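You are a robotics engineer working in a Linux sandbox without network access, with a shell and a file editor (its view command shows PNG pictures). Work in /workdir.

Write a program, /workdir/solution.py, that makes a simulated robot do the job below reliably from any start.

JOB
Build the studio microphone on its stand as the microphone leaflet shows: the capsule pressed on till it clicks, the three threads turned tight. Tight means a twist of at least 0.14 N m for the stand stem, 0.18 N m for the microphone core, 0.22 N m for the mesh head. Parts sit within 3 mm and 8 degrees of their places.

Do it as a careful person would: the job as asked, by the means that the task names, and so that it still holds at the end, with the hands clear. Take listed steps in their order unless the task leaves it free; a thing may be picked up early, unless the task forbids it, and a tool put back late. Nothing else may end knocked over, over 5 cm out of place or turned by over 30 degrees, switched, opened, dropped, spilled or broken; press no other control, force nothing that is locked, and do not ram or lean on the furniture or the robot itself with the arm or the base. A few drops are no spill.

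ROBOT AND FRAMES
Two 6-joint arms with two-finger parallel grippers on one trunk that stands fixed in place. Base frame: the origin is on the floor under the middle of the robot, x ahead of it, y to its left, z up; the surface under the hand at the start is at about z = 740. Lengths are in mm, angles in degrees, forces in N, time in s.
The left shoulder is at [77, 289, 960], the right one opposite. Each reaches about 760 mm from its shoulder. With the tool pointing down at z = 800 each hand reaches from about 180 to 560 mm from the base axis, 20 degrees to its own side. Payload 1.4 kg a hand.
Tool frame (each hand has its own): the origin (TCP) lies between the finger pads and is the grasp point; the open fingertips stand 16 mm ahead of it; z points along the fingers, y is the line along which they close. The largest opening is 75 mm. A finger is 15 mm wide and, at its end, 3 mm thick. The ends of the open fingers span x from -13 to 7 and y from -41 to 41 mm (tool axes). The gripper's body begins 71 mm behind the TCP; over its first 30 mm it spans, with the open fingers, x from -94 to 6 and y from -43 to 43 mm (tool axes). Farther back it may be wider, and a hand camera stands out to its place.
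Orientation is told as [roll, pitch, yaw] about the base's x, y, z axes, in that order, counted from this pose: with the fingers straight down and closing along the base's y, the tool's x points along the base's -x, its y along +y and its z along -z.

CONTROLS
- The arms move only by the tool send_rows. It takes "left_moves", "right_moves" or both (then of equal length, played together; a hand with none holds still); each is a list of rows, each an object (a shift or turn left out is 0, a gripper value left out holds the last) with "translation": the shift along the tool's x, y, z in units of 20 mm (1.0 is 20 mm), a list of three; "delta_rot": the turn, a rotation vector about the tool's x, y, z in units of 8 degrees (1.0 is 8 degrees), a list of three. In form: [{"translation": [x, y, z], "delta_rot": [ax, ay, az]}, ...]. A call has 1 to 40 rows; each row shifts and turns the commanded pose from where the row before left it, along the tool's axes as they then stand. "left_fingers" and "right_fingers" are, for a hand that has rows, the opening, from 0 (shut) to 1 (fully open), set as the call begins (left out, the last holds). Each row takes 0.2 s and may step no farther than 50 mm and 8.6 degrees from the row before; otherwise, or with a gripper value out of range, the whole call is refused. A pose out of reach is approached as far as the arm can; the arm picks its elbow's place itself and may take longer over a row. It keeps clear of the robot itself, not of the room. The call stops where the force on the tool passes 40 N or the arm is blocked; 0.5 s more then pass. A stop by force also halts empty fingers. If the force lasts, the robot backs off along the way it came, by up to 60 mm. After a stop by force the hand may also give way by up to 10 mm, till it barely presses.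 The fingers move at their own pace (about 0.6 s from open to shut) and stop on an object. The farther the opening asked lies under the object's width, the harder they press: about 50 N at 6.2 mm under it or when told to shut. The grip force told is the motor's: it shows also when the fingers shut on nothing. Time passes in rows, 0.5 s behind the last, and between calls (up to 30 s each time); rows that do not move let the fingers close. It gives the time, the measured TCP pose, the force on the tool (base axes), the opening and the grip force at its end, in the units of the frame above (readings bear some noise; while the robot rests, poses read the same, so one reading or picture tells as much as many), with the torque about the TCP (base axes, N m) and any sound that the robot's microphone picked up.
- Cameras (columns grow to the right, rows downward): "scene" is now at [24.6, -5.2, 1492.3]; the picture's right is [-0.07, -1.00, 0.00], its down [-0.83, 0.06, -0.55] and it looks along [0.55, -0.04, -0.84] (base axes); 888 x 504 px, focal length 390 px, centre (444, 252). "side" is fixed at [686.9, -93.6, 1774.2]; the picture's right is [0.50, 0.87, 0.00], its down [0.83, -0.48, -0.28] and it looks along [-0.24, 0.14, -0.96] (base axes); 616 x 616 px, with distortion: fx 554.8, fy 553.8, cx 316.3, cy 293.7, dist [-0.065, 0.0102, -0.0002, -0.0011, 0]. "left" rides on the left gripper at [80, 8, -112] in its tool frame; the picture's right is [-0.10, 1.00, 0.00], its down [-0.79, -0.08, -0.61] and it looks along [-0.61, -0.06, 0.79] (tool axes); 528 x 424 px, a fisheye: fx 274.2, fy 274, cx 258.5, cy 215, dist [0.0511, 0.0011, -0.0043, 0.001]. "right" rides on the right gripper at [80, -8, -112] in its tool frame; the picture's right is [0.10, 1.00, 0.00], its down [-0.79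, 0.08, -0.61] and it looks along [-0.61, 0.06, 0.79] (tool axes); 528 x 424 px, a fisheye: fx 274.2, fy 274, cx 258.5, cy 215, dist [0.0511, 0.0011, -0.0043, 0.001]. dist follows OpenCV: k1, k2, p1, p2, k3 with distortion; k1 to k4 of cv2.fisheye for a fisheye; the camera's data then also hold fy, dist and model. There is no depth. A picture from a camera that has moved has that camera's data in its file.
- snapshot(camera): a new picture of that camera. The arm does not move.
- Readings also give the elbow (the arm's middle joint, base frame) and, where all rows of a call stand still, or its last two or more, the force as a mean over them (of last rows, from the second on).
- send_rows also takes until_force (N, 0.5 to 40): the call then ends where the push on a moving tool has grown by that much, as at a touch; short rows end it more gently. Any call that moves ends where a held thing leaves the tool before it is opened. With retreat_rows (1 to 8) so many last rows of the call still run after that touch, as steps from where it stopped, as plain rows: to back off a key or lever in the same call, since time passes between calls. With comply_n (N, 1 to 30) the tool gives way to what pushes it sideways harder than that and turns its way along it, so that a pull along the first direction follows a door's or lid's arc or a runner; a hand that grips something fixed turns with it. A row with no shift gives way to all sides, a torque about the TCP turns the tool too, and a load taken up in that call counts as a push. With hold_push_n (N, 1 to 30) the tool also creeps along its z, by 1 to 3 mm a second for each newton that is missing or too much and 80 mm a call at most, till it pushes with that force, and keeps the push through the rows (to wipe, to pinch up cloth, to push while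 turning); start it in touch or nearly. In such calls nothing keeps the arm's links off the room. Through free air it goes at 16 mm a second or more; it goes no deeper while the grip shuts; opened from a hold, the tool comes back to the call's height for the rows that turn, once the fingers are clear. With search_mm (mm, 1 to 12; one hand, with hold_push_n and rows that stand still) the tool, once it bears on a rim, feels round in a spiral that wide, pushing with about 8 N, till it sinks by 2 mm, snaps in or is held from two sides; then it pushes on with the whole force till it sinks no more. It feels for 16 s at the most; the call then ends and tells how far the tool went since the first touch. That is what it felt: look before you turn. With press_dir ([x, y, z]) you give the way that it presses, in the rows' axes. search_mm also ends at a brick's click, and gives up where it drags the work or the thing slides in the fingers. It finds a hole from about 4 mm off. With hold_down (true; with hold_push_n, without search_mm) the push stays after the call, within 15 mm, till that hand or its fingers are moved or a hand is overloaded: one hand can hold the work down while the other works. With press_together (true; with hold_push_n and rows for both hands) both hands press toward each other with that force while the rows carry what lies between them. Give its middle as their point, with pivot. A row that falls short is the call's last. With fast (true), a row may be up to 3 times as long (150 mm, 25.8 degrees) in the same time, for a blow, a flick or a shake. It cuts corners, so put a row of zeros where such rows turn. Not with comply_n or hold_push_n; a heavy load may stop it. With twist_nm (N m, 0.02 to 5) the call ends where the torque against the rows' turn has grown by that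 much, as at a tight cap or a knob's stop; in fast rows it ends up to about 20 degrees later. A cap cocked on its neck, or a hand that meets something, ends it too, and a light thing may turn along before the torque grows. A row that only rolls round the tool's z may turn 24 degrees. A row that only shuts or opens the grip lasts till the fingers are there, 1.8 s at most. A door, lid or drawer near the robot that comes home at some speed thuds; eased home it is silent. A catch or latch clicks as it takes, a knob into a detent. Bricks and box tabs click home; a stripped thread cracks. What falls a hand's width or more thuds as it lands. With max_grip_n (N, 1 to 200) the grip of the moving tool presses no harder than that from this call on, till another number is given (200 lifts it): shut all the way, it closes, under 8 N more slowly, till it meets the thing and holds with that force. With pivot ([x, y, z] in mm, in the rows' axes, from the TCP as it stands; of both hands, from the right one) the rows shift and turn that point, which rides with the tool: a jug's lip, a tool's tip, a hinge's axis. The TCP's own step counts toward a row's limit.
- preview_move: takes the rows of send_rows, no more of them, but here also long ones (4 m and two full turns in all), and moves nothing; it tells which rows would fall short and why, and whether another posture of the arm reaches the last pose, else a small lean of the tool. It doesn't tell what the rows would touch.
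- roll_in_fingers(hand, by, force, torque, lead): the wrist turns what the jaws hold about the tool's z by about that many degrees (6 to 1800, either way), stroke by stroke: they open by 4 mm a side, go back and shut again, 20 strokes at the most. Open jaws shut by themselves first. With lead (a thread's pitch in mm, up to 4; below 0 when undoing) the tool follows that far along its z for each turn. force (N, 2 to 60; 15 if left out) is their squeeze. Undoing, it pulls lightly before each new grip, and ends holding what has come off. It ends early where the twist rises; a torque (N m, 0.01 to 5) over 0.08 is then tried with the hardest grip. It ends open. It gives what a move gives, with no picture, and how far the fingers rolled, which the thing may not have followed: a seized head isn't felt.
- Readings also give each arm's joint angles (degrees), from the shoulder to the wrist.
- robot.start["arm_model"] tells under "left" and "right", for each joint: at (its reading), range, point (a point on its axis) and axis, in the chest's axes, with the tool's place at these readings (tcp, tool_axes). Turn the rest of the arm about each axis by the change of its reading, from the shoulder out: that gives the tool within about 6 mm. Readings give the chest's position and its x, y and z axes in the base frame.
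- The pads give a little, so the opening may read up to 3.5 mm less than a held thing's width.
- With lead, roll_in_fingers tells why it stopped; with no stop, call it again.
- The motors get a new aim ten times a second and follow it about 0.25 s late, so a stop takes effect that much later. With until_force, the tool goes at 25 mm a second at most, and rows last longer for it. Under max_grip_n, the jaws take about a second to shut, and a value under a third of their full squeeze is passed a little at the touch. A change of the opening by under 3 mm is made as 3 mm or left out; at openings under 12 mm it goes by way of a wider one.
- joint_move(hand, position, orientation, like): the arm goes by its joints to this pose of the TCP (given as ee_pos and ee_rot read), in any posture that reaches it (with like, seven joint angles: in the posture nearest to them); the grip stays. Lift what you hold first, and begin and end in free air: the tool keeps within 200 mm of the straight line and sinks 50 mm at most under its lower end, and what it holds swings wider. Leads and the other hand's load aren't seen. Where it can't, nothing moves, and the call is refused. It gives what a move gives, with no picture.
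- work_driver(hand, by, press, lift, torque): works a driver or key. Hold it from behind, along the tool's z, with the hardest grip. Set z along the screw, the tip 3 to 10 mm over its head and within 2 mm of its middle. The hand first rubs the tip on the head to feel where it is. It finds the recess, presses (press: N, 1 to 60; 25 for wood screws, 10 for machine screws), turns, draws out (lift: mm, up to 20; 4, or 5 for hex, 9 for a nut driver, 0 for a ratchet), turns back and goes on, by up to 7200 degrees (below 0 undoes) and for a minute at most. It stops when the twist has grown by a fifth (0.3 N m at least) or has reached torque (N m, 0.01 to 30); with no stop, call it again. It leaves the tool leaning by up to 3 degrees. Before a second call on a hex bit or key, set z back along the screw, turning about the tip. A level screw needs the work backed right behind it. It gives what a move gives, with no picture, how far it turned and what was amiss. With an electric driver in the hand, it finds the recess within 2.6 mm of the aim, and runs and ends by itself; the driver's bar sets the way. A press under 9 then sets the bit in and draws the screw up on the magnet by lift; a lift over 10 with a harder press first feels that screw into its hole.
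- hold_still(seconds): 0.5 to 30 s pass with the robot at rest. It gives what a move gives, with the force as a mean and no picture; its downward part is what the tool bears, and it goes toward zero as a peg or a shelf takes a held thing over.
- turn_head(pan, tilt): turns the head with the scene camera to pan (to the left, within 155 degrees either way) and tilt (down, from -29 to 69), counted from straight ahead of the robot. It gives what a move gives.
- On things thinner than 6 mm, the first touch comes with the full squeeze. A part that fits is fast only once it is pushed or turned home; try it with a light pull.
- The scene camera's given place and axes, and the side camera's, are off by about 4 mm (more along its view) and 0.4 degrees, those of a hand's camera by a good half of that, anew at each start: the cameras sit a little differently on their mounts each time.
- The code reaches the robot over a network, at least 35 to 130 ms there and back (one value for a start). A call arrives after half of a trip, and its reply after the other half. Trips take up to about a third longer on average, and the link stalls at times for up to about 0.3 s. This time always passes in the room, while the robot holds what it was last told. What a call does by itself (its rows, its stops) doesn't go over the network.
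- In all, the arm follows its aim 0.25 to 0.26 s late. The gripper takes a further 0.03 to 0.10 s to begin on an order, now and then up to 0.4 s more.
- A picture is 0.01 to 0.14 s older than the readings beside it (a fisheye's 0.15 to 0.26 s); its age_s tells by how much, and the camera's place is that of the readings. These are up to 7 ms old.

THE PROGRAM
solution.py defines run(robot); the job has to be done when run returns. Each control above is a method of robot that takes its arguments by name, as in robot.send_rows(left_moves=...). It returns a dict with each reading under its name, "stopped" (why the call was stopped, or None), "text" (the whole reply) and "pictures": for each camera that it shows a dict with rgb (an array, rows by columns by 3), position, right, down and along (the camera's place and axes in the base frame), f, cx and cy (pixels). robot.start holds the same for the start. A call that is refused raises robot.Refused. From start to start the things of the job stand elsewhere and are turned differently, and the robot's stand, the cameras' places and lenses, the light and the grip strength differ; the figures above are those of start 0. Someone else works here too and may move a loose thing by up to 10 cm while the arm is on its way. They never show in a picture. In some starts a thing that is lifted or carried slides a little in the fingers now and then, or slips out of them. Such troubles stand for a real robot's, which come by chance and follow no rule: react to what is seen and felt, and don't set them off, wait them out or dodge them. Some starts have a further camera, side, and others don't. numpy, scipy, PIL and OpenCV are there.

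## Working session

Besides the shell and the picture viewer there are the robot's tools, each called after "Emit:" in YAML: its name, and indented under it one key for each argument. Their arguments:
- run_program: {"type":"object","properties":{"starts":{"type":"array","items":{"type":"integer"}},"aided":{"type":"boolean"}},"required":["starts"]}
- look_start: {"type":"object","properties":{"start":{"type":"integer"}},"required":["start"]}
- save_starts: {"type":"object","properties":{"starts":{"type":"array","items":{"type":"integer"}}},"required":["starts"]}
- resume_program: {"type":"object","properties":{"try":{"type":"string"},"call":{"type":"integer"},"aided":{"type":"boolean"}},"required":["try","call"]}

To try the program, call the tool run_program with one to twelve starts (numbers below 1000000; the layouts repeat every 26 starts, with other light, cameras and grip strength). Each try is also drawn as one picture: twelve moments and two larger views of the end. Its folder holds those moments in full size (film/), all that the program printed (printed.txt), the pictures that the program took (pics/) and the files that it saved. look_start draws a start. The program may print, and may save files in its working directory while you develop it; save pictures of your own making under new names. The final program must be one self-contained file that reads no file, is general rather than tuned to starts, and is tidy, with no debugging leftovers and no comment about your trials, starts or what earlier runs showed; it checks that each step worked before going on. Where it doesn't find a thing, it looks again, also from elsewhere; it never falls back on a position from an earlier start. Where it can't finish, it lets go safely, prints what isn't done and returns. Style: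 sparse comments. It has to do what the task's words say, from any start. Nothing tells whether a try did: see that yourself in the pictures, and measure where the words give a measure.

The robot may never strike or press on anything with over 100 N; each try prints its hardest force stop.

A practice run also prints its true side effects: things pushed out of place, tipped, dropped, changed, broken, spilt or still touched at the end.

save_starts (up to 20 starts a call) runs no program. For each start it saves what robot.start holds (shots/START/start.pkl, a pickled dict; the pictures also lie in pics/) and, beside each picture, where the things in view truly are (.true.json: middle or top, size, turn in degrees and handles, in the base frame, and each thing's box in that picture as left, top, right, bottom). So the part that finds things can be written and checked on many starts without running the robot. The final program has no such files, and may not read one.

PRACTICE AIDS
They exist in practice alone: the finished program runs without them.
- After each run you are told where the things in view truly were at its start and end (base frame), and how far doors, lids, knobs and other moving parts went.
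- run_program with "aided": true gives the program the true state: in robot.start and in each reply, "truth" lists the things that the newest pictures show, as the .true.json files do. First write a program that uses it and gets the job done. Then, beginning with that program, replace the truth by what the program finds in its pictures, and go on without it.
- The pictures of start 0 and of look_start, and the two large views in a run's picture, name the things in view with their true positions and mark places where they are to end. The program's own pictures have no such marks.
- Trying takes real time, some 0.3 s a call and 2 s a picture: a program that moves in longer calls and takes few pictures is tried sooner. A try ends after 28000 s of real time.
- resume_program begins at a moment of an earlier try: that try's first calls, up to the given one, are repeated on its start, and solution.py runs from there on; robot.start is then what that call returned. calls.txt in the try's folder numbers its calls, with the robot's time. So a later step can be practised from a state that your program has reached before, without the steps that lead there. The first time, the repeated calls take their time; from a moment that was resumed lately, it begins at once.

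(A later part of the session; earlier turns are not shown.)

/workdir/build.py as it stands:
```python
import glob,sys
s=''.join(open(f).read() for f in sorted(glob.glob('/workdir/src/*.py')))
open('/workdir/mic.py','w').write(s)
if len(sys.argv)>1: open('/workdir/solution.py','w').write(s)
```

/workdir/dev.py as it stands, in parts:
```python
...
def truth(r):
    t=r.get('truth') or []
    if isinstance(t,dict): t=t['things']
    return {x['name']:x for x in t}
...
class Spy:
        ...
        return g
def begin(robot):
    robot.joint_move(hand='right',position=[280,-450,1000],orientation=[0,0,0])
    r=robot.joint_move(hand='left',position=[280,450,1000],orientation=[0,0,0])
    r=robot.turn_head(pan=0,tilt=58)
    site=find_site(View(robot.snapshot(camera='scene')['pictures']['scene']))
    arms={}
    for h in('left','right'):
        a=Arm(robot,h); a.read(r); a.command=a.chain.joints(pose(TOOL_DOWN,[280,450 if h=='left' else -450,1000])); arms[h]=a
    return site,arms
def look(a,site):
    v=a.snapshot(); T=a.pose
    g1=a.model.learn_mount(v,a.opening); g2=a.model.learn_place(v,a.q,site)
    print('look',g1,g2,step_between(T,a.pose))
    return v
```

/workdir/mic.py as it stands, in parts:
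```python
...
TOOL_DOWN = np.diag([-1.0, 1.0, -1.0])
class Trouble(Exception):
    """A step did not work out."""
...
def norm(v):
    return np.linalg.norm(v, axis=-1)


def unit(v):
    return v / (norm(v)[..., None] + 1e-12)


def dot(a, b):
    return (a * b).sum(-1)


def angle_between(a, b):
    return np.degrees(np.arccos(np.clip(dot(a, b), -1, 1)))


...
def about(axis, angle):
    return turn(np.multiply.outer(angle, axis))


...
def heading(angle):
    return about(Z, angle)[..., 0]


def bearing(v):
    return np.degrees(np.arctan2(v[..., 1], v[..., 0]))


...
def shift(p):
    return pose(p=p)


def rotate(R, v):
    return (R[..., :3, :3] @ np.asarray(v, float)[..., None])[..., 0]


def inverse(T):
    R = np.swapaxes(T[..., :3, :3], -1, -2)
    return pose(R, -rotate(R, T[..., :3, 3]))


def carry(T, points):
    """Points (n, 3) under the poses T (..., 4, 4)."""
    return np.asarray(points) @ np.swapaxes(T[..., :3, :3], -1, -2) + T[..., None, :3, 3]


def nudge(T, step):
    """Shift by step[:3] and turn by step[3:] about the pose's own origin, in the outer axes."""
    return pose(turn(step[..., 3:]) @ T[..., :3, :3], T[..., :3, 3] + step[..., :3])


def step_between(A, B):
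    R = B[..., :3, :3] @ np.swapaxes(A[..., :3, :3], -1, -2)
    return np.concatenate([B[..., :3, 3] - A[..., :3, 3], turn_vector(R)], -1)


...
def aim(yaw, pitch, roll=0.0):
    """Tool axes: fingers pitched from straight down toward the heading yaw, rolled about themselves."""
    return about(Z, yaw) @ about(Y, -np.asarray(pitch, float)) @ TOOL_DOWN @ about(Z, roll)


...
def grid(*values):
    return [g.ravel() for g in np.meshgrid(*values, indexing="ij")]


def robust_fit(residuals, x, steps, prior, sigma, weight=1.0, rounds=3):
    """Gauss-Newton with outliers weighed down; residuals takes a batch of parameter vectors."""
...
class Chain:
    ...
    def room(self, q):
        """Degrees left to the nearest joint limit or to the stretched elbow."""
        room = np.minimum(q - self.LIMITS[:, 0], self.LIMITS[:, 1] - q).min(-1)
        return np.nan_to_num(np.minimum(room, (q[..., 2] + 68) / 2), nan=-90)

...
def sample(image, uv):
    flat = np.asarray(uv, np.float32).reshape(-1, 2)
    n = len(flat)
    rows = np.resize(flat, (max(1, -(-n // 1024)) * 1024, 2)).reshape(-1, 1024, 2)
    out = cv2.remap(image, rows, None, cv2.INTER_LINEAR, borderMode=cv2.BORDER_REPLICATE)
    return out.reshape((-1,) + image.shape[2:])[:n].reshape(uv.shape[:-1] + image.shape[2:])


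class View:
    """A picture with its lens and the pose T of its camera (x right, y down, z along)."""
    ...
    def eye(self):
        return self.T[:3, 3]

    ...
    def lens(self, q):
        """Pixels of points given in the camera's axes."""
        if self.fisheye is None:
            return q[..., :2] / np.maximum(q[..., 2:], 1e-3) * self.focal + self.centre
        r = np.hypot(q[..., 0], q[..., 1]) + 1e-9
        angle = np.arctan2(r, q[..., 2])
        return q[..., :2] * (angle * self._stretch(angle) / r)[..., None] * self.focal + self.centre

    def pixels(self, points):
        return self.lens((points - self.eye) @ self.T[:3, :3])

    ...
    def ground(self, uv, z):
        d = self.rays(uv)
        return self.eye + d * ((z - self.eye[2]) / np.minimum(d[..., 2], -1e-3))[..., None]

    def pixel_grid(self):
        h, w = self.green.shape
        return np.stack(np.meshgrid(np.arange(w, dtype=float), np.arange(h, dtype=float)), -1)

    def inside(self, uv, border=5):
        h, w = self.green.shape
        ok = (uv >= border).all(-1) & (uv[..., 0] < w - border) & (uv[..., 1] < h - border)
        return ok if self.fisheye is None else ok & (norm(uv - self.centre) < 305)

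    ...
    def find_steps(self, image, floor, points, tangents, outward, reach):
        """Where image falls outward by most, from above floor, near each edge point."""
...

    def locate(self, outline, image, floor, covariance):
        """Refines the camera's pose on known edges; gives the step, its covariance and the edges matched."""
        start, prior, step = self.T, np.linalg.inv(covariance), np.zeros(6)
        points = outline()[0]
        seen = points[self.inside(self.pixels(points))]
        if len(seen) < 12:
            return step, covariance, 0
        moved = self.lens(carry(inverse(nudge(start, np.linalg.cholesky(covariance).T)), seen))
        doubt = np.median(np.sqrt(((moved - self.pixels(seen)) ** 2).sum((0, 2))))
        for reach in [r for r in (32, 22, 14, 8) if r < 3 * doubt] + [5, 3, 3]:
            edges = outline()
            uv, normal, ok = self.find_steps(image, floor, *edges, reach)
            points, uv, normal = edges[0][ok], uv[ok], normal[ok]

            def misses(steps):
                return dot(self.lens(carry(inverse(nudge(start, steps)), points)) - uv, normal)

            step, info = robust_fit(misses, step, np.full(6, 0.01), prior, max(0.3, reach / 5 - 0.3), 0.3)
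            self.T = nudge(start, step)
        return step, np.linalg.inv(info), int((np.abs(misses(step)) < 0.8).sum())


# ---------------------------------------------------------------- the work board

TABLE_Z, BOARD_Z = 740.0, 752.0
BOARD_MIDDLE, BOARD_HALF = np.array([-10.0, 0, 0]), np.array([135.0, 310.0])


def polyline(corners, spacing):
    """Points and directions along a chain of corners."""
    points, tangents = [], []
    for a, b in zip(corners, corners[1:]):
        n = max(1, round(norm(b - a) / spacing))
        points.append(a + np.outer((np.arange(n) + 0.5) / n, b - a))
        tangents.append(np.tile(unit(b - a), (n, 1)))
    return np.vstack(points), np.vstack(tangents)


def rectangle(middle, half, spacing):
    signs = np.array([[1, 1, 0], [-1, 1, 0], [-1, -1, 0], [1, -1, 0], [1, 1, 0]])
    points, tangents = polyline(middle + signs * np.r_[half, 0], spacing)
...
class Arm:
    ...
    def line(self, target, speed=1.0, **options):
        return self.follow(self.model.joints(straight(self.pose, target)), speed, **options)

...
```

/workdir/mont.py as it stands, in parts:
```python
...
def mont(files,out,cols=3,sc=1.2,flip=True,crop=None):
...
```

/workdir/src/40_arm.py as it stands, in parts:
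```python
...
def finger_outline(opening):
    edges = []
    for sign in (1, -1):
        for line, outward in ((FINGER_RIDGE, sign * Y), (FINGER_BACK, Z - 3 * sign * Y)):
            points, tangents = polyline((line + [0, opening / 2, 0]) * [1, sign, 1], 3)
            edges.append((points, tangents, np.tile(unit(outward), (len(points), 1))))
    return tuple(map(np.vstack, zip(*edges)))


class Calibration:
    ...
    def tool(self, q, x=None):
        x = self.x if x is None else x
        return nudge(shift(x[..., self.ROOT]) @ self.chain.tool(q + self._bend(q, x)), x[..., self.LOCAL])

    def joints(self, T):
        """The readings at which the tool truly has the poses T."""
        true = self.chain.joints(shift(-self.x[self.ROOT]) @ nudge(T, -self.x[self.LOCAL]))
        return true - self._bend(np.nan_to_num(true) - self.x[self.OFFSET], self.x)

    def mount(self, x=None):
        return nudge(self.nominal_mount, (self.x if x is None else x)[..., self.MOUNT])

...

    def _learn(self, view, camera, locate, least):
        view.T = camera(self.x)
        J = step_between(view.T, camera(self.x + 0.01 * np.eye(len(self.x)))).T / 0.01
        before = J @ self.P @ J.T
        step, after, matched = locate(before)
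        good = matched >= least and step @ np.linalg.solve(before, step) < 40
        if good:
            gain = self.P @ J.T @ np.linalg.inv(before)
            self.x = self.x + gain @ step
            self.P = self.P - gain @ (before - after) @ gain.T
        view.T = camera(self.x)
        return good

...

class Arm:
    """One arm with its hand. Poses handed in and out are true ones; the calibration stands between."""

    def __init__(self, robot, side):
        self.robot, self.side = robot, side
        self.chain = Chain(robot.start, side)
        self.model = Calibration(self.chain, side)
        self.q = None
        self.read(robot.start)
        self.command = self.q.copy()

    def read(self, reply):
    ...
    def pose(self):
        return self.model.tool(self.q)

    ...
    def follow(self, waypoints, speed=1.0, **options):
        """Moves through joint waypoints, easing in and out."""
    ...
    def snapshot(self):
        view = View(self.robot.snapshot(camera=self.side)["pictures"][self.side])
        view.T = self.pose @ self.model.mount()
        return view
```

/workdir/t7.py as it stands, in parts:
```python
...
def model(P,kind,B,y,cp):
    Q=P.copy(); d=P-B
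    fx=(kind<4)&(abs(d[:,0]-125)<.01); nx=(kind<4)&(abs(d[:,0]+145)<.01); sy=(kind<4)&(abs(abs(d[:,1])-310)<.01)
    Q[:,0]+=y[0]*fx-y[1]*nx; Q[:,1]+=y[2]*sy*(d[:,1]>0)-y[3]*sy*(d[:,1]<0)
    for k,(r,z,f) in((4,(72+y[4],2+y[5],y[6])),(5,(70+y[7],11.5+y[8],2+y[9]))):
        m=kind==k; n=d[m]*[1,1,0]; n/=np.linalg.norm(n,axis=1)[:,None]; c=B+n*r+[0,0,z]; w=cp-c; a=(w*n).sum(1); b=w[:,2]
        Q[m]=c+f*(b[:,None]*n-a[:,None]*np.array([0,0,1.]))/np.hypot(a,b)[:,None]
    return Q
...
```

```bash
cd /workdir; head -42 runs/011_start8/printed.txt; python3 -c "
from mont import *
import glob
mont(sorted(glob.glob('runs/011_start8/pics/*left.png'))[5:11],'pics/a.png',3,1.0)"
```

```text
[473.3   34.38 752.  ]
look True True [-6.02 -2.22  3.65 -0.45 -2.48  1.23]
look True True [-1.74  3.57 -0.16 -0.02 -0.49 -0.06]
look True True [-0.69  1.23 -0.75  0.11 -0.09 -0.55]
look True True [ 0.77 -0.52 -1.12  0.01  0.04  0.31]
look True True [ 1.87 -1.7   1.88 -0.69 -0.41 -0.34]
look True True [-0.05  0.53 -1.07 -0.34  0.11 -0.07]
   settle [ 1.37 -0.25  1.57 -0.   -0.05 -0.15] [-0.25  0.26 -0.02 -0.1   0.06 -0.11]
   settle [ 0.57  0.45  1.01 -0.02 -0.15  0.14] [-0.18 -0.46 -0.32  0.23  0.22  0.06]
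   settle [ 0.23  0.34 -0.39  0.04  0.05  0.05] [ 0.   -0.34 -0.39  0.23  0.24 -0.04]
look True True [ 0.57  0.23 -0.97 -0.09 -0.04 -0.09]
   settle [-1.34 -0.77 -0.56 -0.16  0.29 -0.09] [-0.02 -0.42 -0.31  0.53  0.12 -0.03]
   settle [ 1.98  0.03  0.79 -0.05 -0.41  0.17] [-0.04 -0.31  0.17  0.14 -0.09  0.08]
   settle [-0.2  -0.12 -0.08 -0.05  0.08  0.07] [-0.15  0.28 -0.32 -0.07 -0.13 -0.  ]
open 0.0 31.1 [ 0.26 -0.04  0.2   0.06 -0.08 -0.04]
look False True [ 0.18 -0.97  0.56 -0.22 -0.34 -0.18]
stem [380.0, 315.0, 764.0] y-89.0 t90 0.0
[[ -0.    -0.71   0.71 -13.43]
 [ -1.     0.    -0.     0.  ]
 [ -0.    -0.71  -0.71  24.37]
 [  0.     0.     0.     1.  ]]
look False True [-0.34  2.03 -0.87  0.58 -0.34 -0.16]
   settle [ 2.35 -0.63  2.69 -0.25 -0.27  0.31] [-0.11  0.41 -0.19  0.11  0.01  0.35]
   settle [ 0.82  0.83  0.52 -0.02 -0.19  0.12] [ 0.12 -0.38 -0.2   0.01 -0.01  0.1 ]
   settle [ 0.88 -0.32  1.36  0.06 -0.1   0.12] [ 0.18 -0.39 -0.04  0.16  0.04  0.22]
   settle [-1.13 -0.98 -0.7  -0.07 -0.01 -0.23] [ 0.04 -0.38 -0.07 -0.08  0.11  0.15]
   settle [ 0.14 -1.12  0.45  0.09 -0.02 -0.33] [-0.06 -0.33  0.12 -0.14  0.1  -0.09]
look False True [ 1.79  0.   -1.13  0.31  0.05  0.11]
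   settle [ 1.98  0.69  1.8  -0.04 -0.09  0.29] [-0.02  0.22  0.09 -0.02 -0.16  0.11]
   settle [ 1.24  2.27  0.02  0.12 -0.3   0.47] [ 0.15 -0.33 -0.1  -0.06  0.15  0.14]
   settle [ 0.48 -0.02  0.36 -0.01 -0.11  0.03] [ 0.23 -0.33  0.28 -0.25  0.25  0.04]
look False True [ 0.01  0.14 -0.11  0.02 -0.02 -0.04]
   settle [-1.46  1.37 -1.55  0.21  0.09 -0.03] [ 0.21 -0.37  0.16 -0.49  0.24 -0.05]
   settle [-0.73  0.29 -0.43  0.29  0.09 -0.06] [ 0.14 -0.31  0.28 -0.26  0.3  -0.05]
   settle [-0.11 -1.42 -0.06 -0.05  0.08 -0.26] [-0.16 -0.26  0.12  0.28  0.11 -0.06]
   settle [ 0.97  0.7  -0.05  0.03 -0.23  0.12] [-0.05  0.33 -0.21 -0.09 -0.05 -0.02]
   settle [ 0.62  0.14  0.5  -0.11 -0.04  0.07] [ 0.11  0.24  0.26 -0.19  0.14  0.09]
stem [380.0, 315.0, 764.0] y-89.0 t90 base [480.0, 30.0, 768.0] y-90.0 t0
2 [-3.47  1.48 30.94] [-1.   -0.04  0.01] yaw 2.5 eff [ 1.92 -1.27 -0.77  0.25  0.38  0.16] F [-1.7  0.5  1.3] [ 0.   -0.01  0.02] 0.0 None []
4 [-4.07  2.08 28.86] [-1.   -0.04  0.02] yaw 2.8 eff [ 1.31 -0.82 -1.2   0.12  0.13  0.07] F [-3.5  4.1  2.9] [ 0.   -0.02 -0.02] 0.0 None []
6 [-3.84  1.93 27.48] [-1.   -0.04  0.02] yaw 2.8 eff [ 0.61 -0.2  -1.54 -0.02 -0.1  -0.04] F [-0.3  0.5  0.4] [0.03 0.01 0.01] 0.0 None []
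8 [-3.9   1.82 25.12] [-1.   -0.04  0.02] yaw 2.7 eff [ 0.88 -0.13 -1.31 -0.01 -0.01 -0.02] F [-0.3  0.5 -0.1] [0.03 0.01 0.  ] 0.0 None []
```

View /workdir/pics/a.png

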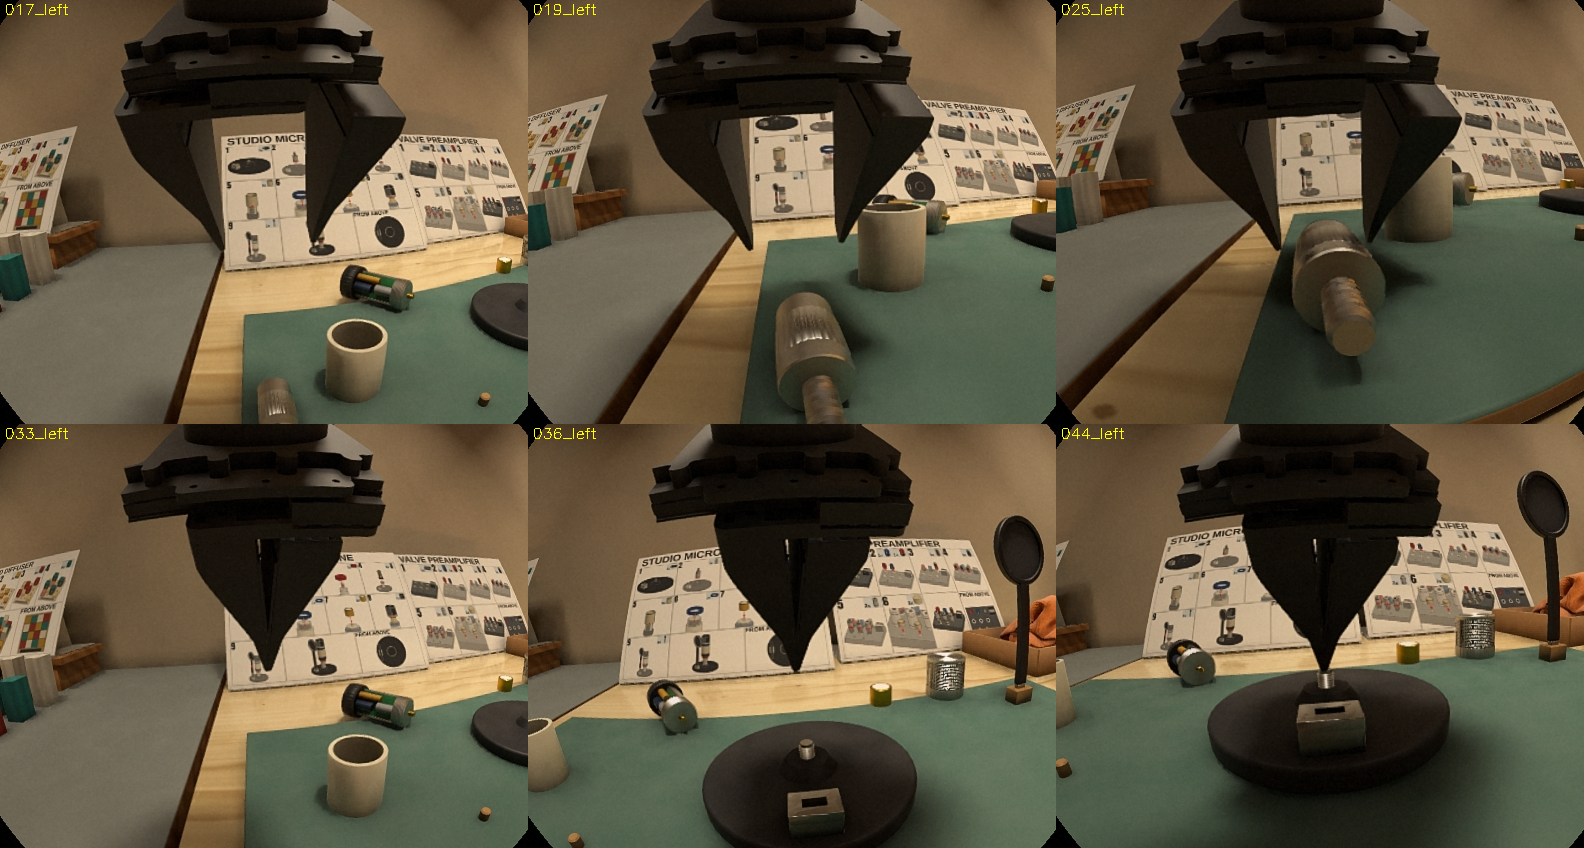

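```bash
cd /workdir
python3 - <<'E'
s=open('src/20_camera.py').read()
a=s.index('    def locate(self'); 
s=s[:a]+'''    def locate(self, outline, image, floor, covariance):
        """Refines the camera's pose on known edges, and with eight unknowns also the place of the loose ones.

        Gives the step, its covariance and the shares of the fixed and the loose edges in view that were matched.
        """
        start, prior, step = self.T, np.linalg.inv(covariance), np.zeros(len(covariance))

        def project(points, loose, steps):
            slide = steps[..., 6:] @ np.eye(3)[:len(step) - 6]
            points = points + loose[:, None] * slide[..., None, :]
            return self.lens(carry(inverse(nudge(start, steps[..., :6])), points))

        points, _, _, loose = outline()
        seen = self.inside(self.pixels(points))
        if seen.sum() < 12:
            return step, covariance, np.zeros(len(points), bool), loose
        moved = project(points[seen], loose[seen], np.linalg.cholesky(covariance).T)
        doubt = np.percentile(np.sqrt(((moved - self.pixels(points[seen])) ** 2).sum((0, 2))), 70)
        for reach in [r for r in (32, 22, 14, 8) if r < 3 * doubt] + [5, 3, 3]:
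            points, tangents, outward, loose = outline()
            slid = points + np.outer(loose, step[6:] @ np.eye(3)[:len(step) - 6])
            uv, normal, ok = self.find_steps(image, floor, slid, tangents, outward, reach)

            def misses(steps):
                return dot(project(points, loose, steps) - uv, normal)

            step, info = robust_fit(misses, step, np.full(len(step), 0.01), prior, max(0.3, reach / 5 - 0.3), 0.3 * ok)
            self.T = nudge(start, step[:6])
        return step, np.linalg.inv(info), ok & (np.abs(misses(step)) < 0.8), loose


# ---------------------------------------------------------------- the work board

TABLE_Z, BOARD_Z = 740.0, 752.0
BOARD_HALF = np.array([135.0, 310.0])


def polyline(corners, spacing):
    """Points and directions along a chain of corners."""
    points, tangents = [], []
    for a, b in zip(corners, corners[1:]):
        n = max(1, round(norm(b - a) / spacing))
        points.append(a + np.outer((np.arange(n) + 0.5) / n, b - a))
        tangents.append(np.tile(unit(b - a), (n, 1)))
    return np.vstack(points), np.vstack(tangents)


def rectangle(half, spacing):
    signs = np.array([[1, 1, 0], [-1, 1, 0], [-1, -1, 0], [1, -1, 0], [1, 1, 0]])
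    points, tangents = polyline(signs * np.r_[half, 0], spacing)
    return points, tangents, np.cross(tangents, Z)


def green_outline(board, base, eye):
    """The edges of the board's green top: its rim and, where its place is known, the stand base's outline."""
    points, tangents, outward = rectangle(BOARD_HALF, 8)
    edges = [(carry(board, points), rotate(board, tangents), rotate(board, outward), np.zeros(len(points), bool))]
    if base is not None:
        out = heading(np.arange(0, 360, 4.0))
        facing = dot(out, eye - base - 72 * out)
        for side, (r, z, fillet) in ((facing > 15, (67.5, 5.3, 5.3)), (facing < -15, (68.5, 10, 4.4))):
            n = out[side]
            centres = base + r * n + z * Z
            bulge = unit((eye - centres)[:, 2:] * n - dot(eye - centres, n)[:, None] * Z)
            edges.append((centres + fillet * bulge, np.cross(Z, n), -bulge, np.ones(len(n), bool)))
    return tuple(map(np.concatenate, zip(*edges)))


def board_colour(view, board):
    """The board's log colour in this picture, or None where too little of it shows."""
    x, y = grid(np.arange(-125, 126, 8.0), np.arange(-300, 301, 8.0))
    uv = view.pixels(carry(board, np.c_[x, y, 0 * x]))
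    colours = sample(view.log, uv[view.inside(uv)])
    green = colours[:, 1] - colours[:, 0]
    if len(green) < 30 or np.percentile(green, 90) < 0.1:
        return None
    colours = colours[green > np.percentile(green, 90) - 0.08]
    return np.median(colours - colours.mean(1)[:, None], 0) + np.percentile(colours.mean(1), 65)


def locate_on_board(view, board, base, covariance):
    colour = board_colour(view, board)
    floor = np.inf if colour is None else colour[1] - colour[0] - 0.16
    return view.locate(lambda: green_outline(board, base, view.eye), view.green, floor, covariance)


def find_board(view):
    """The pose of the middle of the board's top in the head camera's picture, or None."""
    place = view.ground(view.pixel_grid(), BOARD_Z)
    near = (np.abs(place[..., 0] - 500) < 350) & (np.abs(place[..., 1]) < 650)
    green = cv2.medianBlur(view.green, 5)
    mask = near & (green > np.percentile(green[near], 95) - 0.13)
    count, labels, stats, _ = cv2.connectedComponentsWithStats(
        cv2.morphologyEx(mask.astype(np.uint8), cv2.MORPH_OPEN, np.ones((3, 3))))
    if count < 2:
        return None
    top = place[labels == 1 + stats[1:, cv2.CC_STAT_AREA].argmax()]
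    middle, size, yaw = cv2.minAreaRect(top[:, :2].astype(np.float32))
    if np.abs(np.sort(size) - 2 * BOARD_HALF).max() > 45:
        return None
    yaw = (yaw + (90 if size[0] > size[1] else 0) + 90) % 180 - 90
    board = pose(about(Z, yaw), [*middle, BOARD_Z])
    told = view.T
    if locate_on_board(view, board, None, np.diag([8, 8, 5, 0.4, 0.4, 1.0]) ** 2)[2].sum() < 90:
        return None
    board = told @ inverse(view.T) @ board
    view.T = told
    return pose(about(Z, bearing(board[:3, 0])), [*board[:2, 3], BOARD_Z])
'''
s=s.replace('''        Gives the step, its covariance and the shares of the fixed and the loose edges in view that were matched.''','''        Gives the step, its covariance, which edge points were matched and which are loose.''')
open('src/20_camera.py','w').write(s)

s=open('src/40_arm.py').read()
a=s.index('    def _learn('); b=s.index('class Arm:')
s=s[:a]+'''    def _learn(self, view, camera, locate, least, loose=()):
        view.T = camera(self.x)
        J = step_between(view.T, camera(self.x + 0.01 * np.eye(len(self.x)))).T / 0.01
        before = np.diag(np.r_[np.zeros(6), loose] ** 2)
        before[:6, :6] = J @ self.P @ J.T
        step, after, matched, is_loose = locate(before)
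        good = matched.sum() >= least and step @ np.linalg.solve(before, step) < 40
        if good:
            gain = self.P @ J.T @ np.linalg.inv(before[:6, :6])
            self.x = self.x + gain @ step[:6]
            self.P = self.P - gain @ (before - after)[:6, :6] @ gain.T
        view.T = camera(self.x)
        return (step[6:], np.sqrt(np.trace(after[6:, 6:])), (matched & is_loose).sum()) if good else None

    def learn_mount(self, view, opening):
        return self._learn(view, self.mount, lambda spread: view.locate(
            lambda: finger_outline(opening), -view.bright, -np.inf, spread), 45)

    def learn_place(self, view, q, board, base, doubt):
        """Learns from the board's edges. Gives the base's shift, the doubt left and its edges matched, or None."""
        return self._learn(view, lambda x: self.tool(q, x) @ self.mount(x),
                           lambda spread: locate_on_board(view, board, base, spread), 30, [doubt, doubt])


'''+s[b:]
s=s.replace('''            edges.append((points, tangents, np.tile(unit(outward), (len(points), 1))))
    return tuple(map(np.vstack, zip(*edges)))''','''            edges.append((points, tangents, np.tile(unit(outward), (len(points), 1)), np.zeros(len(points), bool)))
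    return tuple(map(np.concatenate, zip(*edges)))''')
open('src/40_arm.py','w').write(s)
E
cat > t11.py <<'E'
from mic import *
import pickle,time
np.set_printoptions(precision=2,suppress=True,linewidth=200)
class Rb: pass
for run in (1,12,21):
    st,log=pickle.load(open(f'/workdir/runs/007_start{run}/log.pkl','rb'))
    v=View(log[0]['pic']); t=time.time(); board=find_board(v); base=board[:3,3]+[13,-2,0]; doubt=3; print(board[:3,3]+[10,0,0]-log[0]['B'],bearing(board[:3,0]),time.time()-t)
    rb=Rb(); rb.start=st
    for h in('left','right'):
        A=Arm(rb,h); out=[]
        for l in log[1:]:
            if l['h']!=h: continue
            A.read(l['r']); v=View(l['pic'])
            A.model.slack=np.clip(A.chain.joints(pose(l['cmd'][1],l['cmd'][0]))[0]-A.q[0],-.12,.12)
            g1=A.model.learn_mount(v,A.opening); T0=A.pose; g2=A.model.learn_place(v,A.q,board,base,doubt); d=step_between(T0,A.pose)
            if g2: base[:2]+=g2[0]; doubt=np.clip(g2[1],.3,doubt)
            out.append(np.r_[d,g1 is not None,g2 is not None,carry(inverse(board),base[None])[0,:2],g2[1:]])
        out=np.array(out); print(h,out[:,6:8].sum(0),norm(out[:,:3]).round(1),np.sqrt((out[6:,:6]**2).mean(0)),'\n  ',out[[0,1,2,-1],8:].ravel())
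E
python3 build.py; python3 t11.py
```

```text
[2.26 3.11 0.  ] 0.31316607389006096 0.06461024284362793
left [24. 24.] [11.1  3.9  2.7  0.6  1.6  1.7  0.8  2.9  0.3  1.   1.6  1.3  0.8  1.2  0.8  1.3  1.   1.2  1.2  0.1  1.9  1.   2.4  0.8] [0.49 0.82 0.98 0.27 0.16 0.22] 
   [10.73  1.02  1.36 50.   10.72  0.19  0.5  84.   10.46  0.29  0.48 86.   10.46 -0.34  0.32 79.  ]
right [24. 24.] [5.9 2.7 1.2 4.8 1.  1.1 1.6 1.7 1.6 2.4 1.8 1.2 0.8 1.4 0.7 1.1 1.2 1.7 1.  0.9 1.3 1.  1.7 1.3] [0.81 0.75 0.89 0.21 0.18 0.22] 
   [10.39 -0.14  0.3  79.   10.71  0.02  0.33 84.   10.53  0.14  0.33 66.   10.67  0.05  0.35 61.  ]
[-7.87  1.16  0.  ] 0.38686687663509306 0.06856203079223633
left [24. 24.] [12.7  2.9  2.   3.6  1.2  1.2  2.   3.1  1.2  1.5  1.8  1.2  1.2  1.6  0.9  1.8  1.4  1.8  2.2  1.4  0.7  2.   1.2  0.5] [0.71 0.76 1.26 0.27 0.18 0.32] 
   [10.56  0.04  1.36 52.   10.6   0.2   0.52 78.   10.43  0.11  0.52 41.   10.32 -0.33  0.33 54.  ]
right [24. 24.] [7.8 3.7 1.2 1.2 1.5 1.6 0.5 2.  1.7 0.8 0.5 1.3 1.2 0.7 0.8 0.9 1.  1.  1.2 1.  1.1 1.2 1.  0.5] [0.58 0.54 0.77 0.19 0.15 0.2 ] 
   [10.54 -0.32  0.37 63.   10.98 -0.42  0.39 54.   11.03 -0.27  0.34 78.   10.64 -0.28  0.32 82.  ]
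[-5.45 -3.83  0.  ] -0.15846402435840146 0.059645891189575195
left [24. 24.] [10.8  3.5  2.5  5.1  1.1  1.6  0.8  1.3  1.2  1.6  1.6  1.1  1.3  0.9  1.6  1.5  1.1  1.2  1.2  0.9  0.8  0.8  1.5  0.8] [0.61 0.71 0.78 0.13 0.15 0.32] 
   [ 9.79  7.51  1.35 57.   10.22  3.13  0.54 84.   10.39  3.1   0.53 80.   10.52  1.54  0.32 81.  ]
right [24. 24.] [10.4  1.4  1.6  0.9  0.6  0.8  0.4  1.3  0.5  1.2  0.5  0.6  1.1  1.6  0.9  0.8  0.2  1.3  1.2  0.6  1.1  0.6  0.9  0.5] [0.46 0.66 0.48 0.11 0.08 0.15] 
   [10.72  1.45  0.4  62.   10.75  1.44  0.39 54.   10.41  1.6   0.37 73.   10.76  0.81  0.32 86.  ]
```

```bash
cd /workdir; cat > src/30_parts.py <<'E'


# ---------------------------------------------------------------- parts

# A cylinder (half: radius, half height) or a box (three half sizes), and the room to leave round it.
Solid = namedtuple("Solid", "T half pad")
Band = namedtuple("Band", "radius low high look")


class Part:
    """A round part: a pile of bands. pose is where it is believed to lie, None while that is unknown."""

    def __init__(self, name, bands, bore=0.0, grips=(0,), squeeze=30, either_way=False):
        self.name, self.bore, self.squeeze, self.either_way = name, bore, squeeze, either_way
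        lows = [0.0] + [top for _, top, _ in bands]
        self.bands = [Band(radius, low, top, look) for (radius, top, look), low in zip(bands, lows)]
        self.grips = [self.bands[k] for k in grips]
        self.height, self.radius = lows[-1], max(band.radius for band in self.bands)
        self.pose = None
        self.fitted = False

    def middle(self, T=None):
        T = self.pose if T is None else T
        return T[..., :3, 3] + T[..., :3, 2] * self.height / 2

    def solids(self, pad, T=None):
        T = self.pose if T is None else T
        return [Solid(T @ shift([0, 0, (b.low + b.high) / 2]), (b.radius, (b.high - b.low) / 2), pad)
                for b in self.bands]

    def balls(self):
        """Points along the rims and walls, as balls without radius."""
        out = heading(np.arange(0, 360, 30.0))
        points = [b.radius * out + z * Z for b in self.bands
                  for z in np.linspace(b.low, b.high, 2 + int((b.high - b.low) / 25))]
        return np.c_[np.vstack(points), np.zeros(12 * len(points))]

    def lowest(self, T):
        """Height of the lowest point under the poses T."""
        up = T[..., 2, 2]
        return T[..., 2, 3] + np.min([z * up - b.radius * np.sqrt(np.maximum(0, 1 - up * up))
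                                      for b in self.bands for z in (b.low, b.high)], 0)


def make_parts():
    return [Part("stand base", [(72, 14, "black"), (19, 24, "black"), (5, 33, "metal")]),
            Part("stand stem", [(12, 42, "metal"), (5, 62, "metal")]),
            Part("rubber damper", [(17, 10, "red")], bore=5.5, squeeze=10, either_way=True),
            Part("microphone core", [(22, 18, "black"), (17, 64, "works"), (17.5, 82, "metal"), (2.5, 91, "gold")],
                 grips=(0, 1, 2)),
            Part("sleeve", [(22, 48, "beige")], bore=18.5, squeeze=15, either_way=True),
            Part("trim ring", [(23, 9, "blue")], bore=18.5, squeeze=12, either_way=True),
            Part("capsule", [(12.5, 20, "gold")]),
            Part("mesh head", [(22.5, 46, "metal")])]
E
cat > src/35_room.py <<'E'


# ---------------------------------------------------------------- keeping clear

# Through a finger: z, the pad's back edge in x (its front edge is at PAD_FRONT), the thickness.
FINGER = np.array([[14.3, -7, 3.2], [7, -13.5, 4.2], [-1.5, -22, 5.5], [-14, -31, 8.3], [-26, -40, 13.3],
                   [-43, -65, 20], [-60, -90, 26]])
PAD_FRONT = 6.0


def hand_balls(opening):
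    """The hand as balls (x, y, z, radius) in the tool's frame."""
    balls = []
    for z, back, thickness in FINGER:
        r = thickness / 2
        count = 2 + int((PAD_FRONT - back - thickness) / max(8, 1.4 * r))
        balls += [(x, sign * (opening / 2 + r), z, r)
                  for x in np.linspace(back + r, PAD_FRONT - r, count) for sign in (1, -1)]
    balls += [(x, y, -87, 17) for x in (-80, -56, -32, -8) for y in (-30, 0, 30)]
    balls += [(-44, 0, -125, 42), (-44, 0, -166, 45), (15, 0, -125, 12), (40, 0, -124, 12), (62, 0, -122, 14),
              (85, 0, -119, 26)]
    return np.array(balls, float)


def box(T, low, high, pad):
    low, high = np.array(low, float), np.array(high, float)
    return Solid(T @ shift((low + high) / 2), (high - low) / 2, pad)


def gaps(points, solid):
    """Signed distances of points from a solid."""
    q = np.abs((points - solid.T[:3, 3]) @ solid.T[:3, :3])
    if len(solid.half) == 2:
        q = np.stack([np.hypot(q[..., 0], q[..., 1]), q[..., 2]], -1)
    q = q - solid.half
    return norm(np.maximum(q, 0)) + np.minimum(q.max(-1), 0) - solid.pad


def clearance(centres, radii, solids, enough=40.0):
    """The least gap of each set of balls (n, m, 3) to the solids, up to enough."""
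    least = np.full(len(centres), enough)
    middle = (centres.max(1) + centres.min(1)) / 2
    size = (norm(centres - middle[:, None]) + radii).max(1)
    for solid in solids:
        near = gaps(middle, solid) - size < least
        if near.any():
            least[near] = np.minimum(least[near], (gaps(centres[near], solid) - radii).min(1))
    return least


def furniture(board):
    """The table, the board with its peg and holder, and the space that other people's things take up."""
    return [box(board, [-900, -1500, -300], [900, 1500, TABLE_Z - BOARD_Z], 0),
            box(board, [*-BOARD_HALF, -50], [*BOARD_HALF, 0], 0),
            box(board, [-66, 144, -5], [-54, 156, 10], 2),
            box(board, [57, -258, -5], [87, -222, 16], 2),
            box(board, [340, -1500, -50], [900, 1500, 280], 5),
            box(board, [-140, -1500, -50], [110, -330, 32], 3),
            box(board, [110, -1500, -50], [900, -330, 65], 3),
            box(board, [-900, 640, -50], [900, 1500, 150], 5)]
E
cat > t13.py <<'E'
from mic import *
import pickle,json
from mont import *
# board-relative positions of fixtures: rectify head pictures
ims=[]
for run in (1,12,21):
    st,log=pickle.load(open(f'/workdir/runs/007_start{run}/log.pkl','rb'))
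    v=View(log[0]['pic']); board=find_board(v)
    x,y=np.meshgrid(np.arange(450,-250,-1.5),np.arange(800,-700,-1.5),indexing='ij')
    P=carry(board,np.stack([x,y,0*x-6],-1).reshape(-1,3)).reshape(x.shape+(3,))
    im=sample(v.rgb,v.pixels(P))[...,::-1].astype(np.uint8).copy()
    for k in range(-200,451,100): cv2.line(im,(0,int((450-k)/1.5)),(15,int((450-k)/1.5)),(0,255,255)); cv2.putText(im,str(k),(16,int((450-k)/1.5)+4),0,.4,(0,255,255))
    for k in range(-600,801,100): cv2.line(im,(int((800-k)/1.5),0),(int((800-k)/1.5),15),(0,255,255)); cv2.putText(im,str(k),(int((800-k)/1.5)-10,26),0,.4,(0,255,255))
    ims.append(im)
cv2.imwrite('pics/a.png',np.vstack(ims))
E
python3 build.py; python3 t13.py; python3 - <<'E'
import json,glob,collections,numpy as np
d=collections.defaultdict(set)
for s in range(26):
    th=[t for f in glob.glob(f'/workdir/shots/{s}/pics/*.true.json') for t in json.load(open(f))['things']]
    sh=[t for t in th if t['name']=='pop shield'][0]; c=np.array(sh['centre'])+[-72,240,0]
    for t in th:
        if t['name'] in('stand stem','rubber damper','microphone core','microphone capsule','microphone sleeve','trim ring','mesh head'): continue
        d[t['name']].add((round(t['centre'][0]-c[0],-1),round(t['centre'][1]-c[1],-1),tuple(t['size']),t['yaw'],t['foot_top_z'][1]))
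for k,v in d.items(): print(k,sorted(v)[:6])
E
```

```text
Traceback (most recent call last):
  File "<stdin>", line 8, in <module>
KeyError: 'size'
```

View /workdir/pics/a.png

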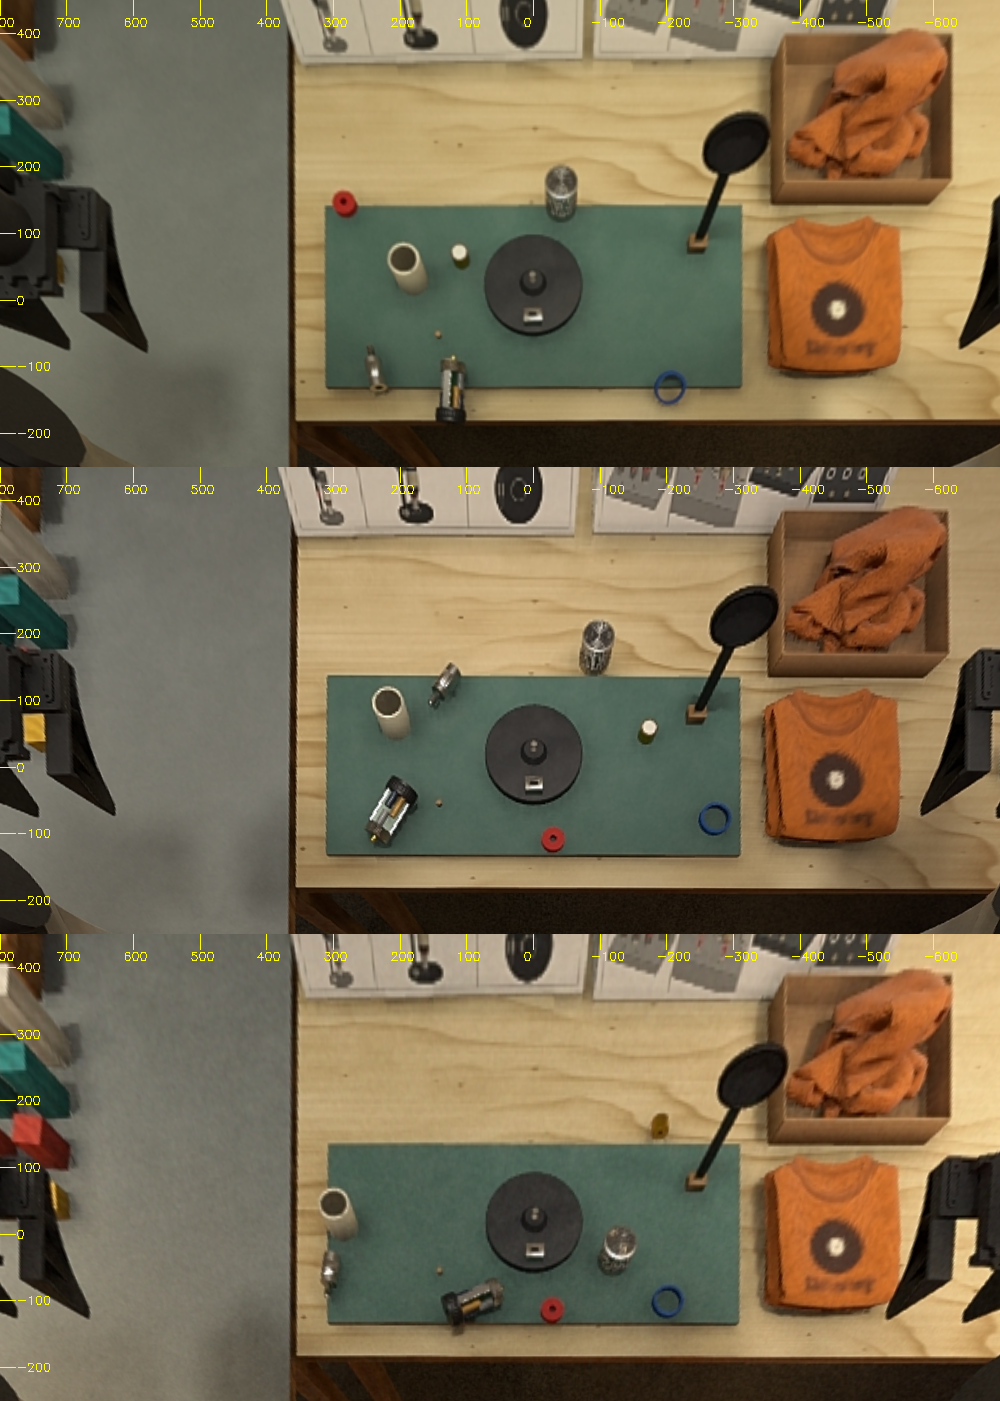

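```bash
cd /workdir; python3 - <<'E'
s=open('src/35_room.py').read()
s=s.replace("box(board, [-66, 144, -5], [-54, 156, 10], 2)","box(board, [-65, 135, -5], [-55, 145, 8], 2)")
s=s.replace("box(board, [57, -258, -5], [87, -222, 16], 2)","box(board, [60, -255, -5], [84, -225, 16], 2)")
s=s.replace("box(board, [-140, -1500, -50], [110, -330, 32], 3)","box(board, [-125, -1500, -50], [125, -335, 32], 3)")
s=s.replace("box(board, [110, -1500, -50], [900, -330, 65], 3)","box(board, [125, -1500, -50], [900, -335, 65], 3)")
open('src/35_room.py','w').write(s)
s=open('src/40_arm.py').read()
s=s.replace('''        self.q = None
''','''        self.q, self.load = None, np.zeros((0, 4))
''')
s+='''
    def gap(self, q, solids, opening=None, load=None):
        """Clearance of the forearm, the hand and its load at the joint angles q (n, 6)."""
        balls = np.vstack([hand_balls(self.opening if opening is None else opening),
                           self.load if load is None else load])
        _, elbow, fourth, _, _ = self.chain.links(q)
        links = np.stack([fourth, (2 * fourth + elbow) / 3], 1)
        return np.minimum(clearance(carry(self.model.tool(q), balls[:, :3]), balls[:, 3], solids),
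                          clearance(links, np.array([55.0, 55.0]), solids))

    def _raised(self, q):
        """q, and postures that lift the hand from there and draw it back."""
        T, found = self.chain.tool(q), [q]
        for up, back in ((40, 0), (90, 0), (150, 20), (220, 60), (60, 80), (140, 140), (260, 160)):
            options = self.chain.joints(shift(up * Z - np.outer(back + np.arange(0, 200, 20), heading(q[0]))) @ T)
            found += list(options[self.chain.room(options) > 2][:1])
        return found

    def route(self, goal, solids):
        """Joint waypoints that lead to goal clear of the solids."""
        def between(a, b):
            return np.linspace(a, b, int(np.abs(b - a).max() / 2) + 2)

        def reached(end):
            least = min(self.gap(end[None], solids)[0], 12) - 1.5
            return [q for q in self._raised(end) if self.gap(between(end, q), solids).min() > least]

        pairs = [(a, b) for a in reached(self.q) for b in reached(goal)]
        pairs.sort(key=lambda pair: norm(np.diff([self.q, *pair, goal], axis=0)).sum())
        for least in (25, 12, 4):
            for a, b in pairs:
                if self.gap(between(a, b), solids).min() > least:
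                    return [a, b, goal]
        raise Trouble("the %s hand has no free way" % self.side)

    def travel(self, goal, solids, speed=1.0):
        if not self.follow(self.route(goal, solids), speed):
            raise Trouble("the %s hand was stopped on its way" % self.side)

    def vantage(self, point, distance, solids, shun=None):
        """Joint angles at which the camera has a free look at point; from another side than shun, if given."""
        side, rise, low = grid(np.arange(0, 360, 15.0), np.arange(30, 81, 10.0), np.array([14.0, 22, 30]))
        sight = aim(side, 90 - rise)[..., 2]
        R = aim(side, 90 - rise + low - 37.7)
        T = pose(R, point - distance * sight - R @ self.model.mount()[:3, 3])
        q = self.model.joints(T)
        cost = norm(q - self.q) / 120 + np.abs(rise - 52) / 25 + low / 40 + np.maximum(0, 1 - self.chain.room(q) / 15)
        if shun is not None:
            cost += 2 * np.maximum(0, 1 - angle_between(sight, unit(point - shun)) / 50)
        order = np.argsort(cost)
        order = order[self.chain.room(q[order]) > 4]
        rays = point - np.arange(40, distance, 10)[:, None] * sight[order, None]
        order = order[clearance(rays, np.zeros(rays.shape[1]), solids) > 10]
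        order = order[self.gap(q[order], solids) > 22]
        return q[order[0]] if len(order) else None
'''
open('src/40_arm.py','w').write(s)
s=open('dev.py').read()
s=s[:s.index('def begin')]+'''NAMES={'stand base':'microphone stand base','stand stem':'stand stem','rubber damper':'rubber damper','microphone core':'microphone core','sleeve':'microphone sleeve','trim ring':'trim ring','capsule':'microphone capsule','mesh head':'mesh head'}
PARK={'left':[280,450,1000],'right':[280,-450,1000]}
def begin(robot):
    robot.joint_move(hand='right',position=PARK['right'],orientation=[0,0,0])
    r=robot.joint_move(hand='left',position=PARK['left'],orientation=[0,0,0])
    r=robot.turn_head(pan=0,tilt=58)
    pic=robot.snapshot(camera='scene')['pictures']['scene']
    board=find_board(View(pic))
    arms={}
    for h in('left','right'):
        a=Arm(robot,h); a.read(r); a.command=a.chain.joints(pose(TOOL_DOWN,PARK[h])); arms[h]=a
    return board,arms,pic
'''
open('dev.py','w').write(s)
E
cat > solution.py <<'E'
import sys
sys.path.insert(0,'/workdir')
from dev import *
def run(robot):
    robot=Spy(robot); np.set_printoptions(precision=1)
    board,arms,pic=begin(robot); tr=truth(robot.last); tr0=dict(truth(robot.start)); tr0.update(tr); tr=tr0
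    off=board[:3,3]-(np.round(np.array(tr['pop shield']['centre'])+[-72,240,0],-1))*[1,1,0]-[0,0,752]; print(off)
    log=[dict(cam='scene',pic=pic,truth=tr.copy(),T=View(pic).T)]
    base=board[:3,3]+[10,0,0]; parts=make_parts()
    def solids(skip=None):
        s=furniture(board)+[box(board,[62,-282,0],[82,-198,204],5)]
        for p in parts:
            t=tr.get(NAMES[p.name])
            if t is None or p is skip: continue
            c=np.array(t['centre'])+off
            s.append(Solid(shift(c),(p.radius if t['tilt']<45 else p.height/2+5,p.height/2 if t['tilt']<45 else p.radius),3))
        return s
    def look(a,what):
        r=robot.snapshot(camera=a.side); pic=r['pictures'][a.side]; v=View(pic); T=a.pose; tr.update(truth(r))
        g1=a.model.learn_mount(v,a.opening); g2=a.model.learn_place(v,a.q,board,base,1.0)
        print(what,a.side,g1 is not None,g2,step_between(T,a.pose))
        log.append(dict(cam=a.side,pic=pic,T=v.T.copy(),q=a.q,cmd=a.command,opening=a.opening,truth=tr.copy(),what=what,tool=a.pose))
    for h,sg in(('left',1),('right',-1)):
        a=arms[h]; mine=[p for p in parts[1:] if (tr[NAMES[p.name]]['centre'][1]>0)==(sg>0)]
        for y,d in((sg*170,400),(0,330)):
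            q=a.vantage(board[:3,3]+[0,y,0],d,solids(parts[0]))
            if q is None: print('no vantage'); continue
            a.travel(q,solids()); look(a,'survey')
        for p in mine:
            shun=None
            for d in(230,170):
                c=np.array(tr[NAMES[p.name]]['centre'])+off
                q=a.vantage(c,d,solids(p),shun)
                if q is None: print('no vantage',p.name,d); continue
                try: a.travel(q,solids())
                except Trouble as e: print(e,a.reply['text'][:300]); continue
                look(a,p.name); shun=log[-1]['T'][:3,3]
        a.travel(a.chain.joints(pose(TOOL_DOWN,PARK[h])),solids())
    pickle.dump(dict(start=robot.start,board=board,off=off,log=log),open('log.pkl','wb'))
E
python3 build.py
```

```text
(no output)
```

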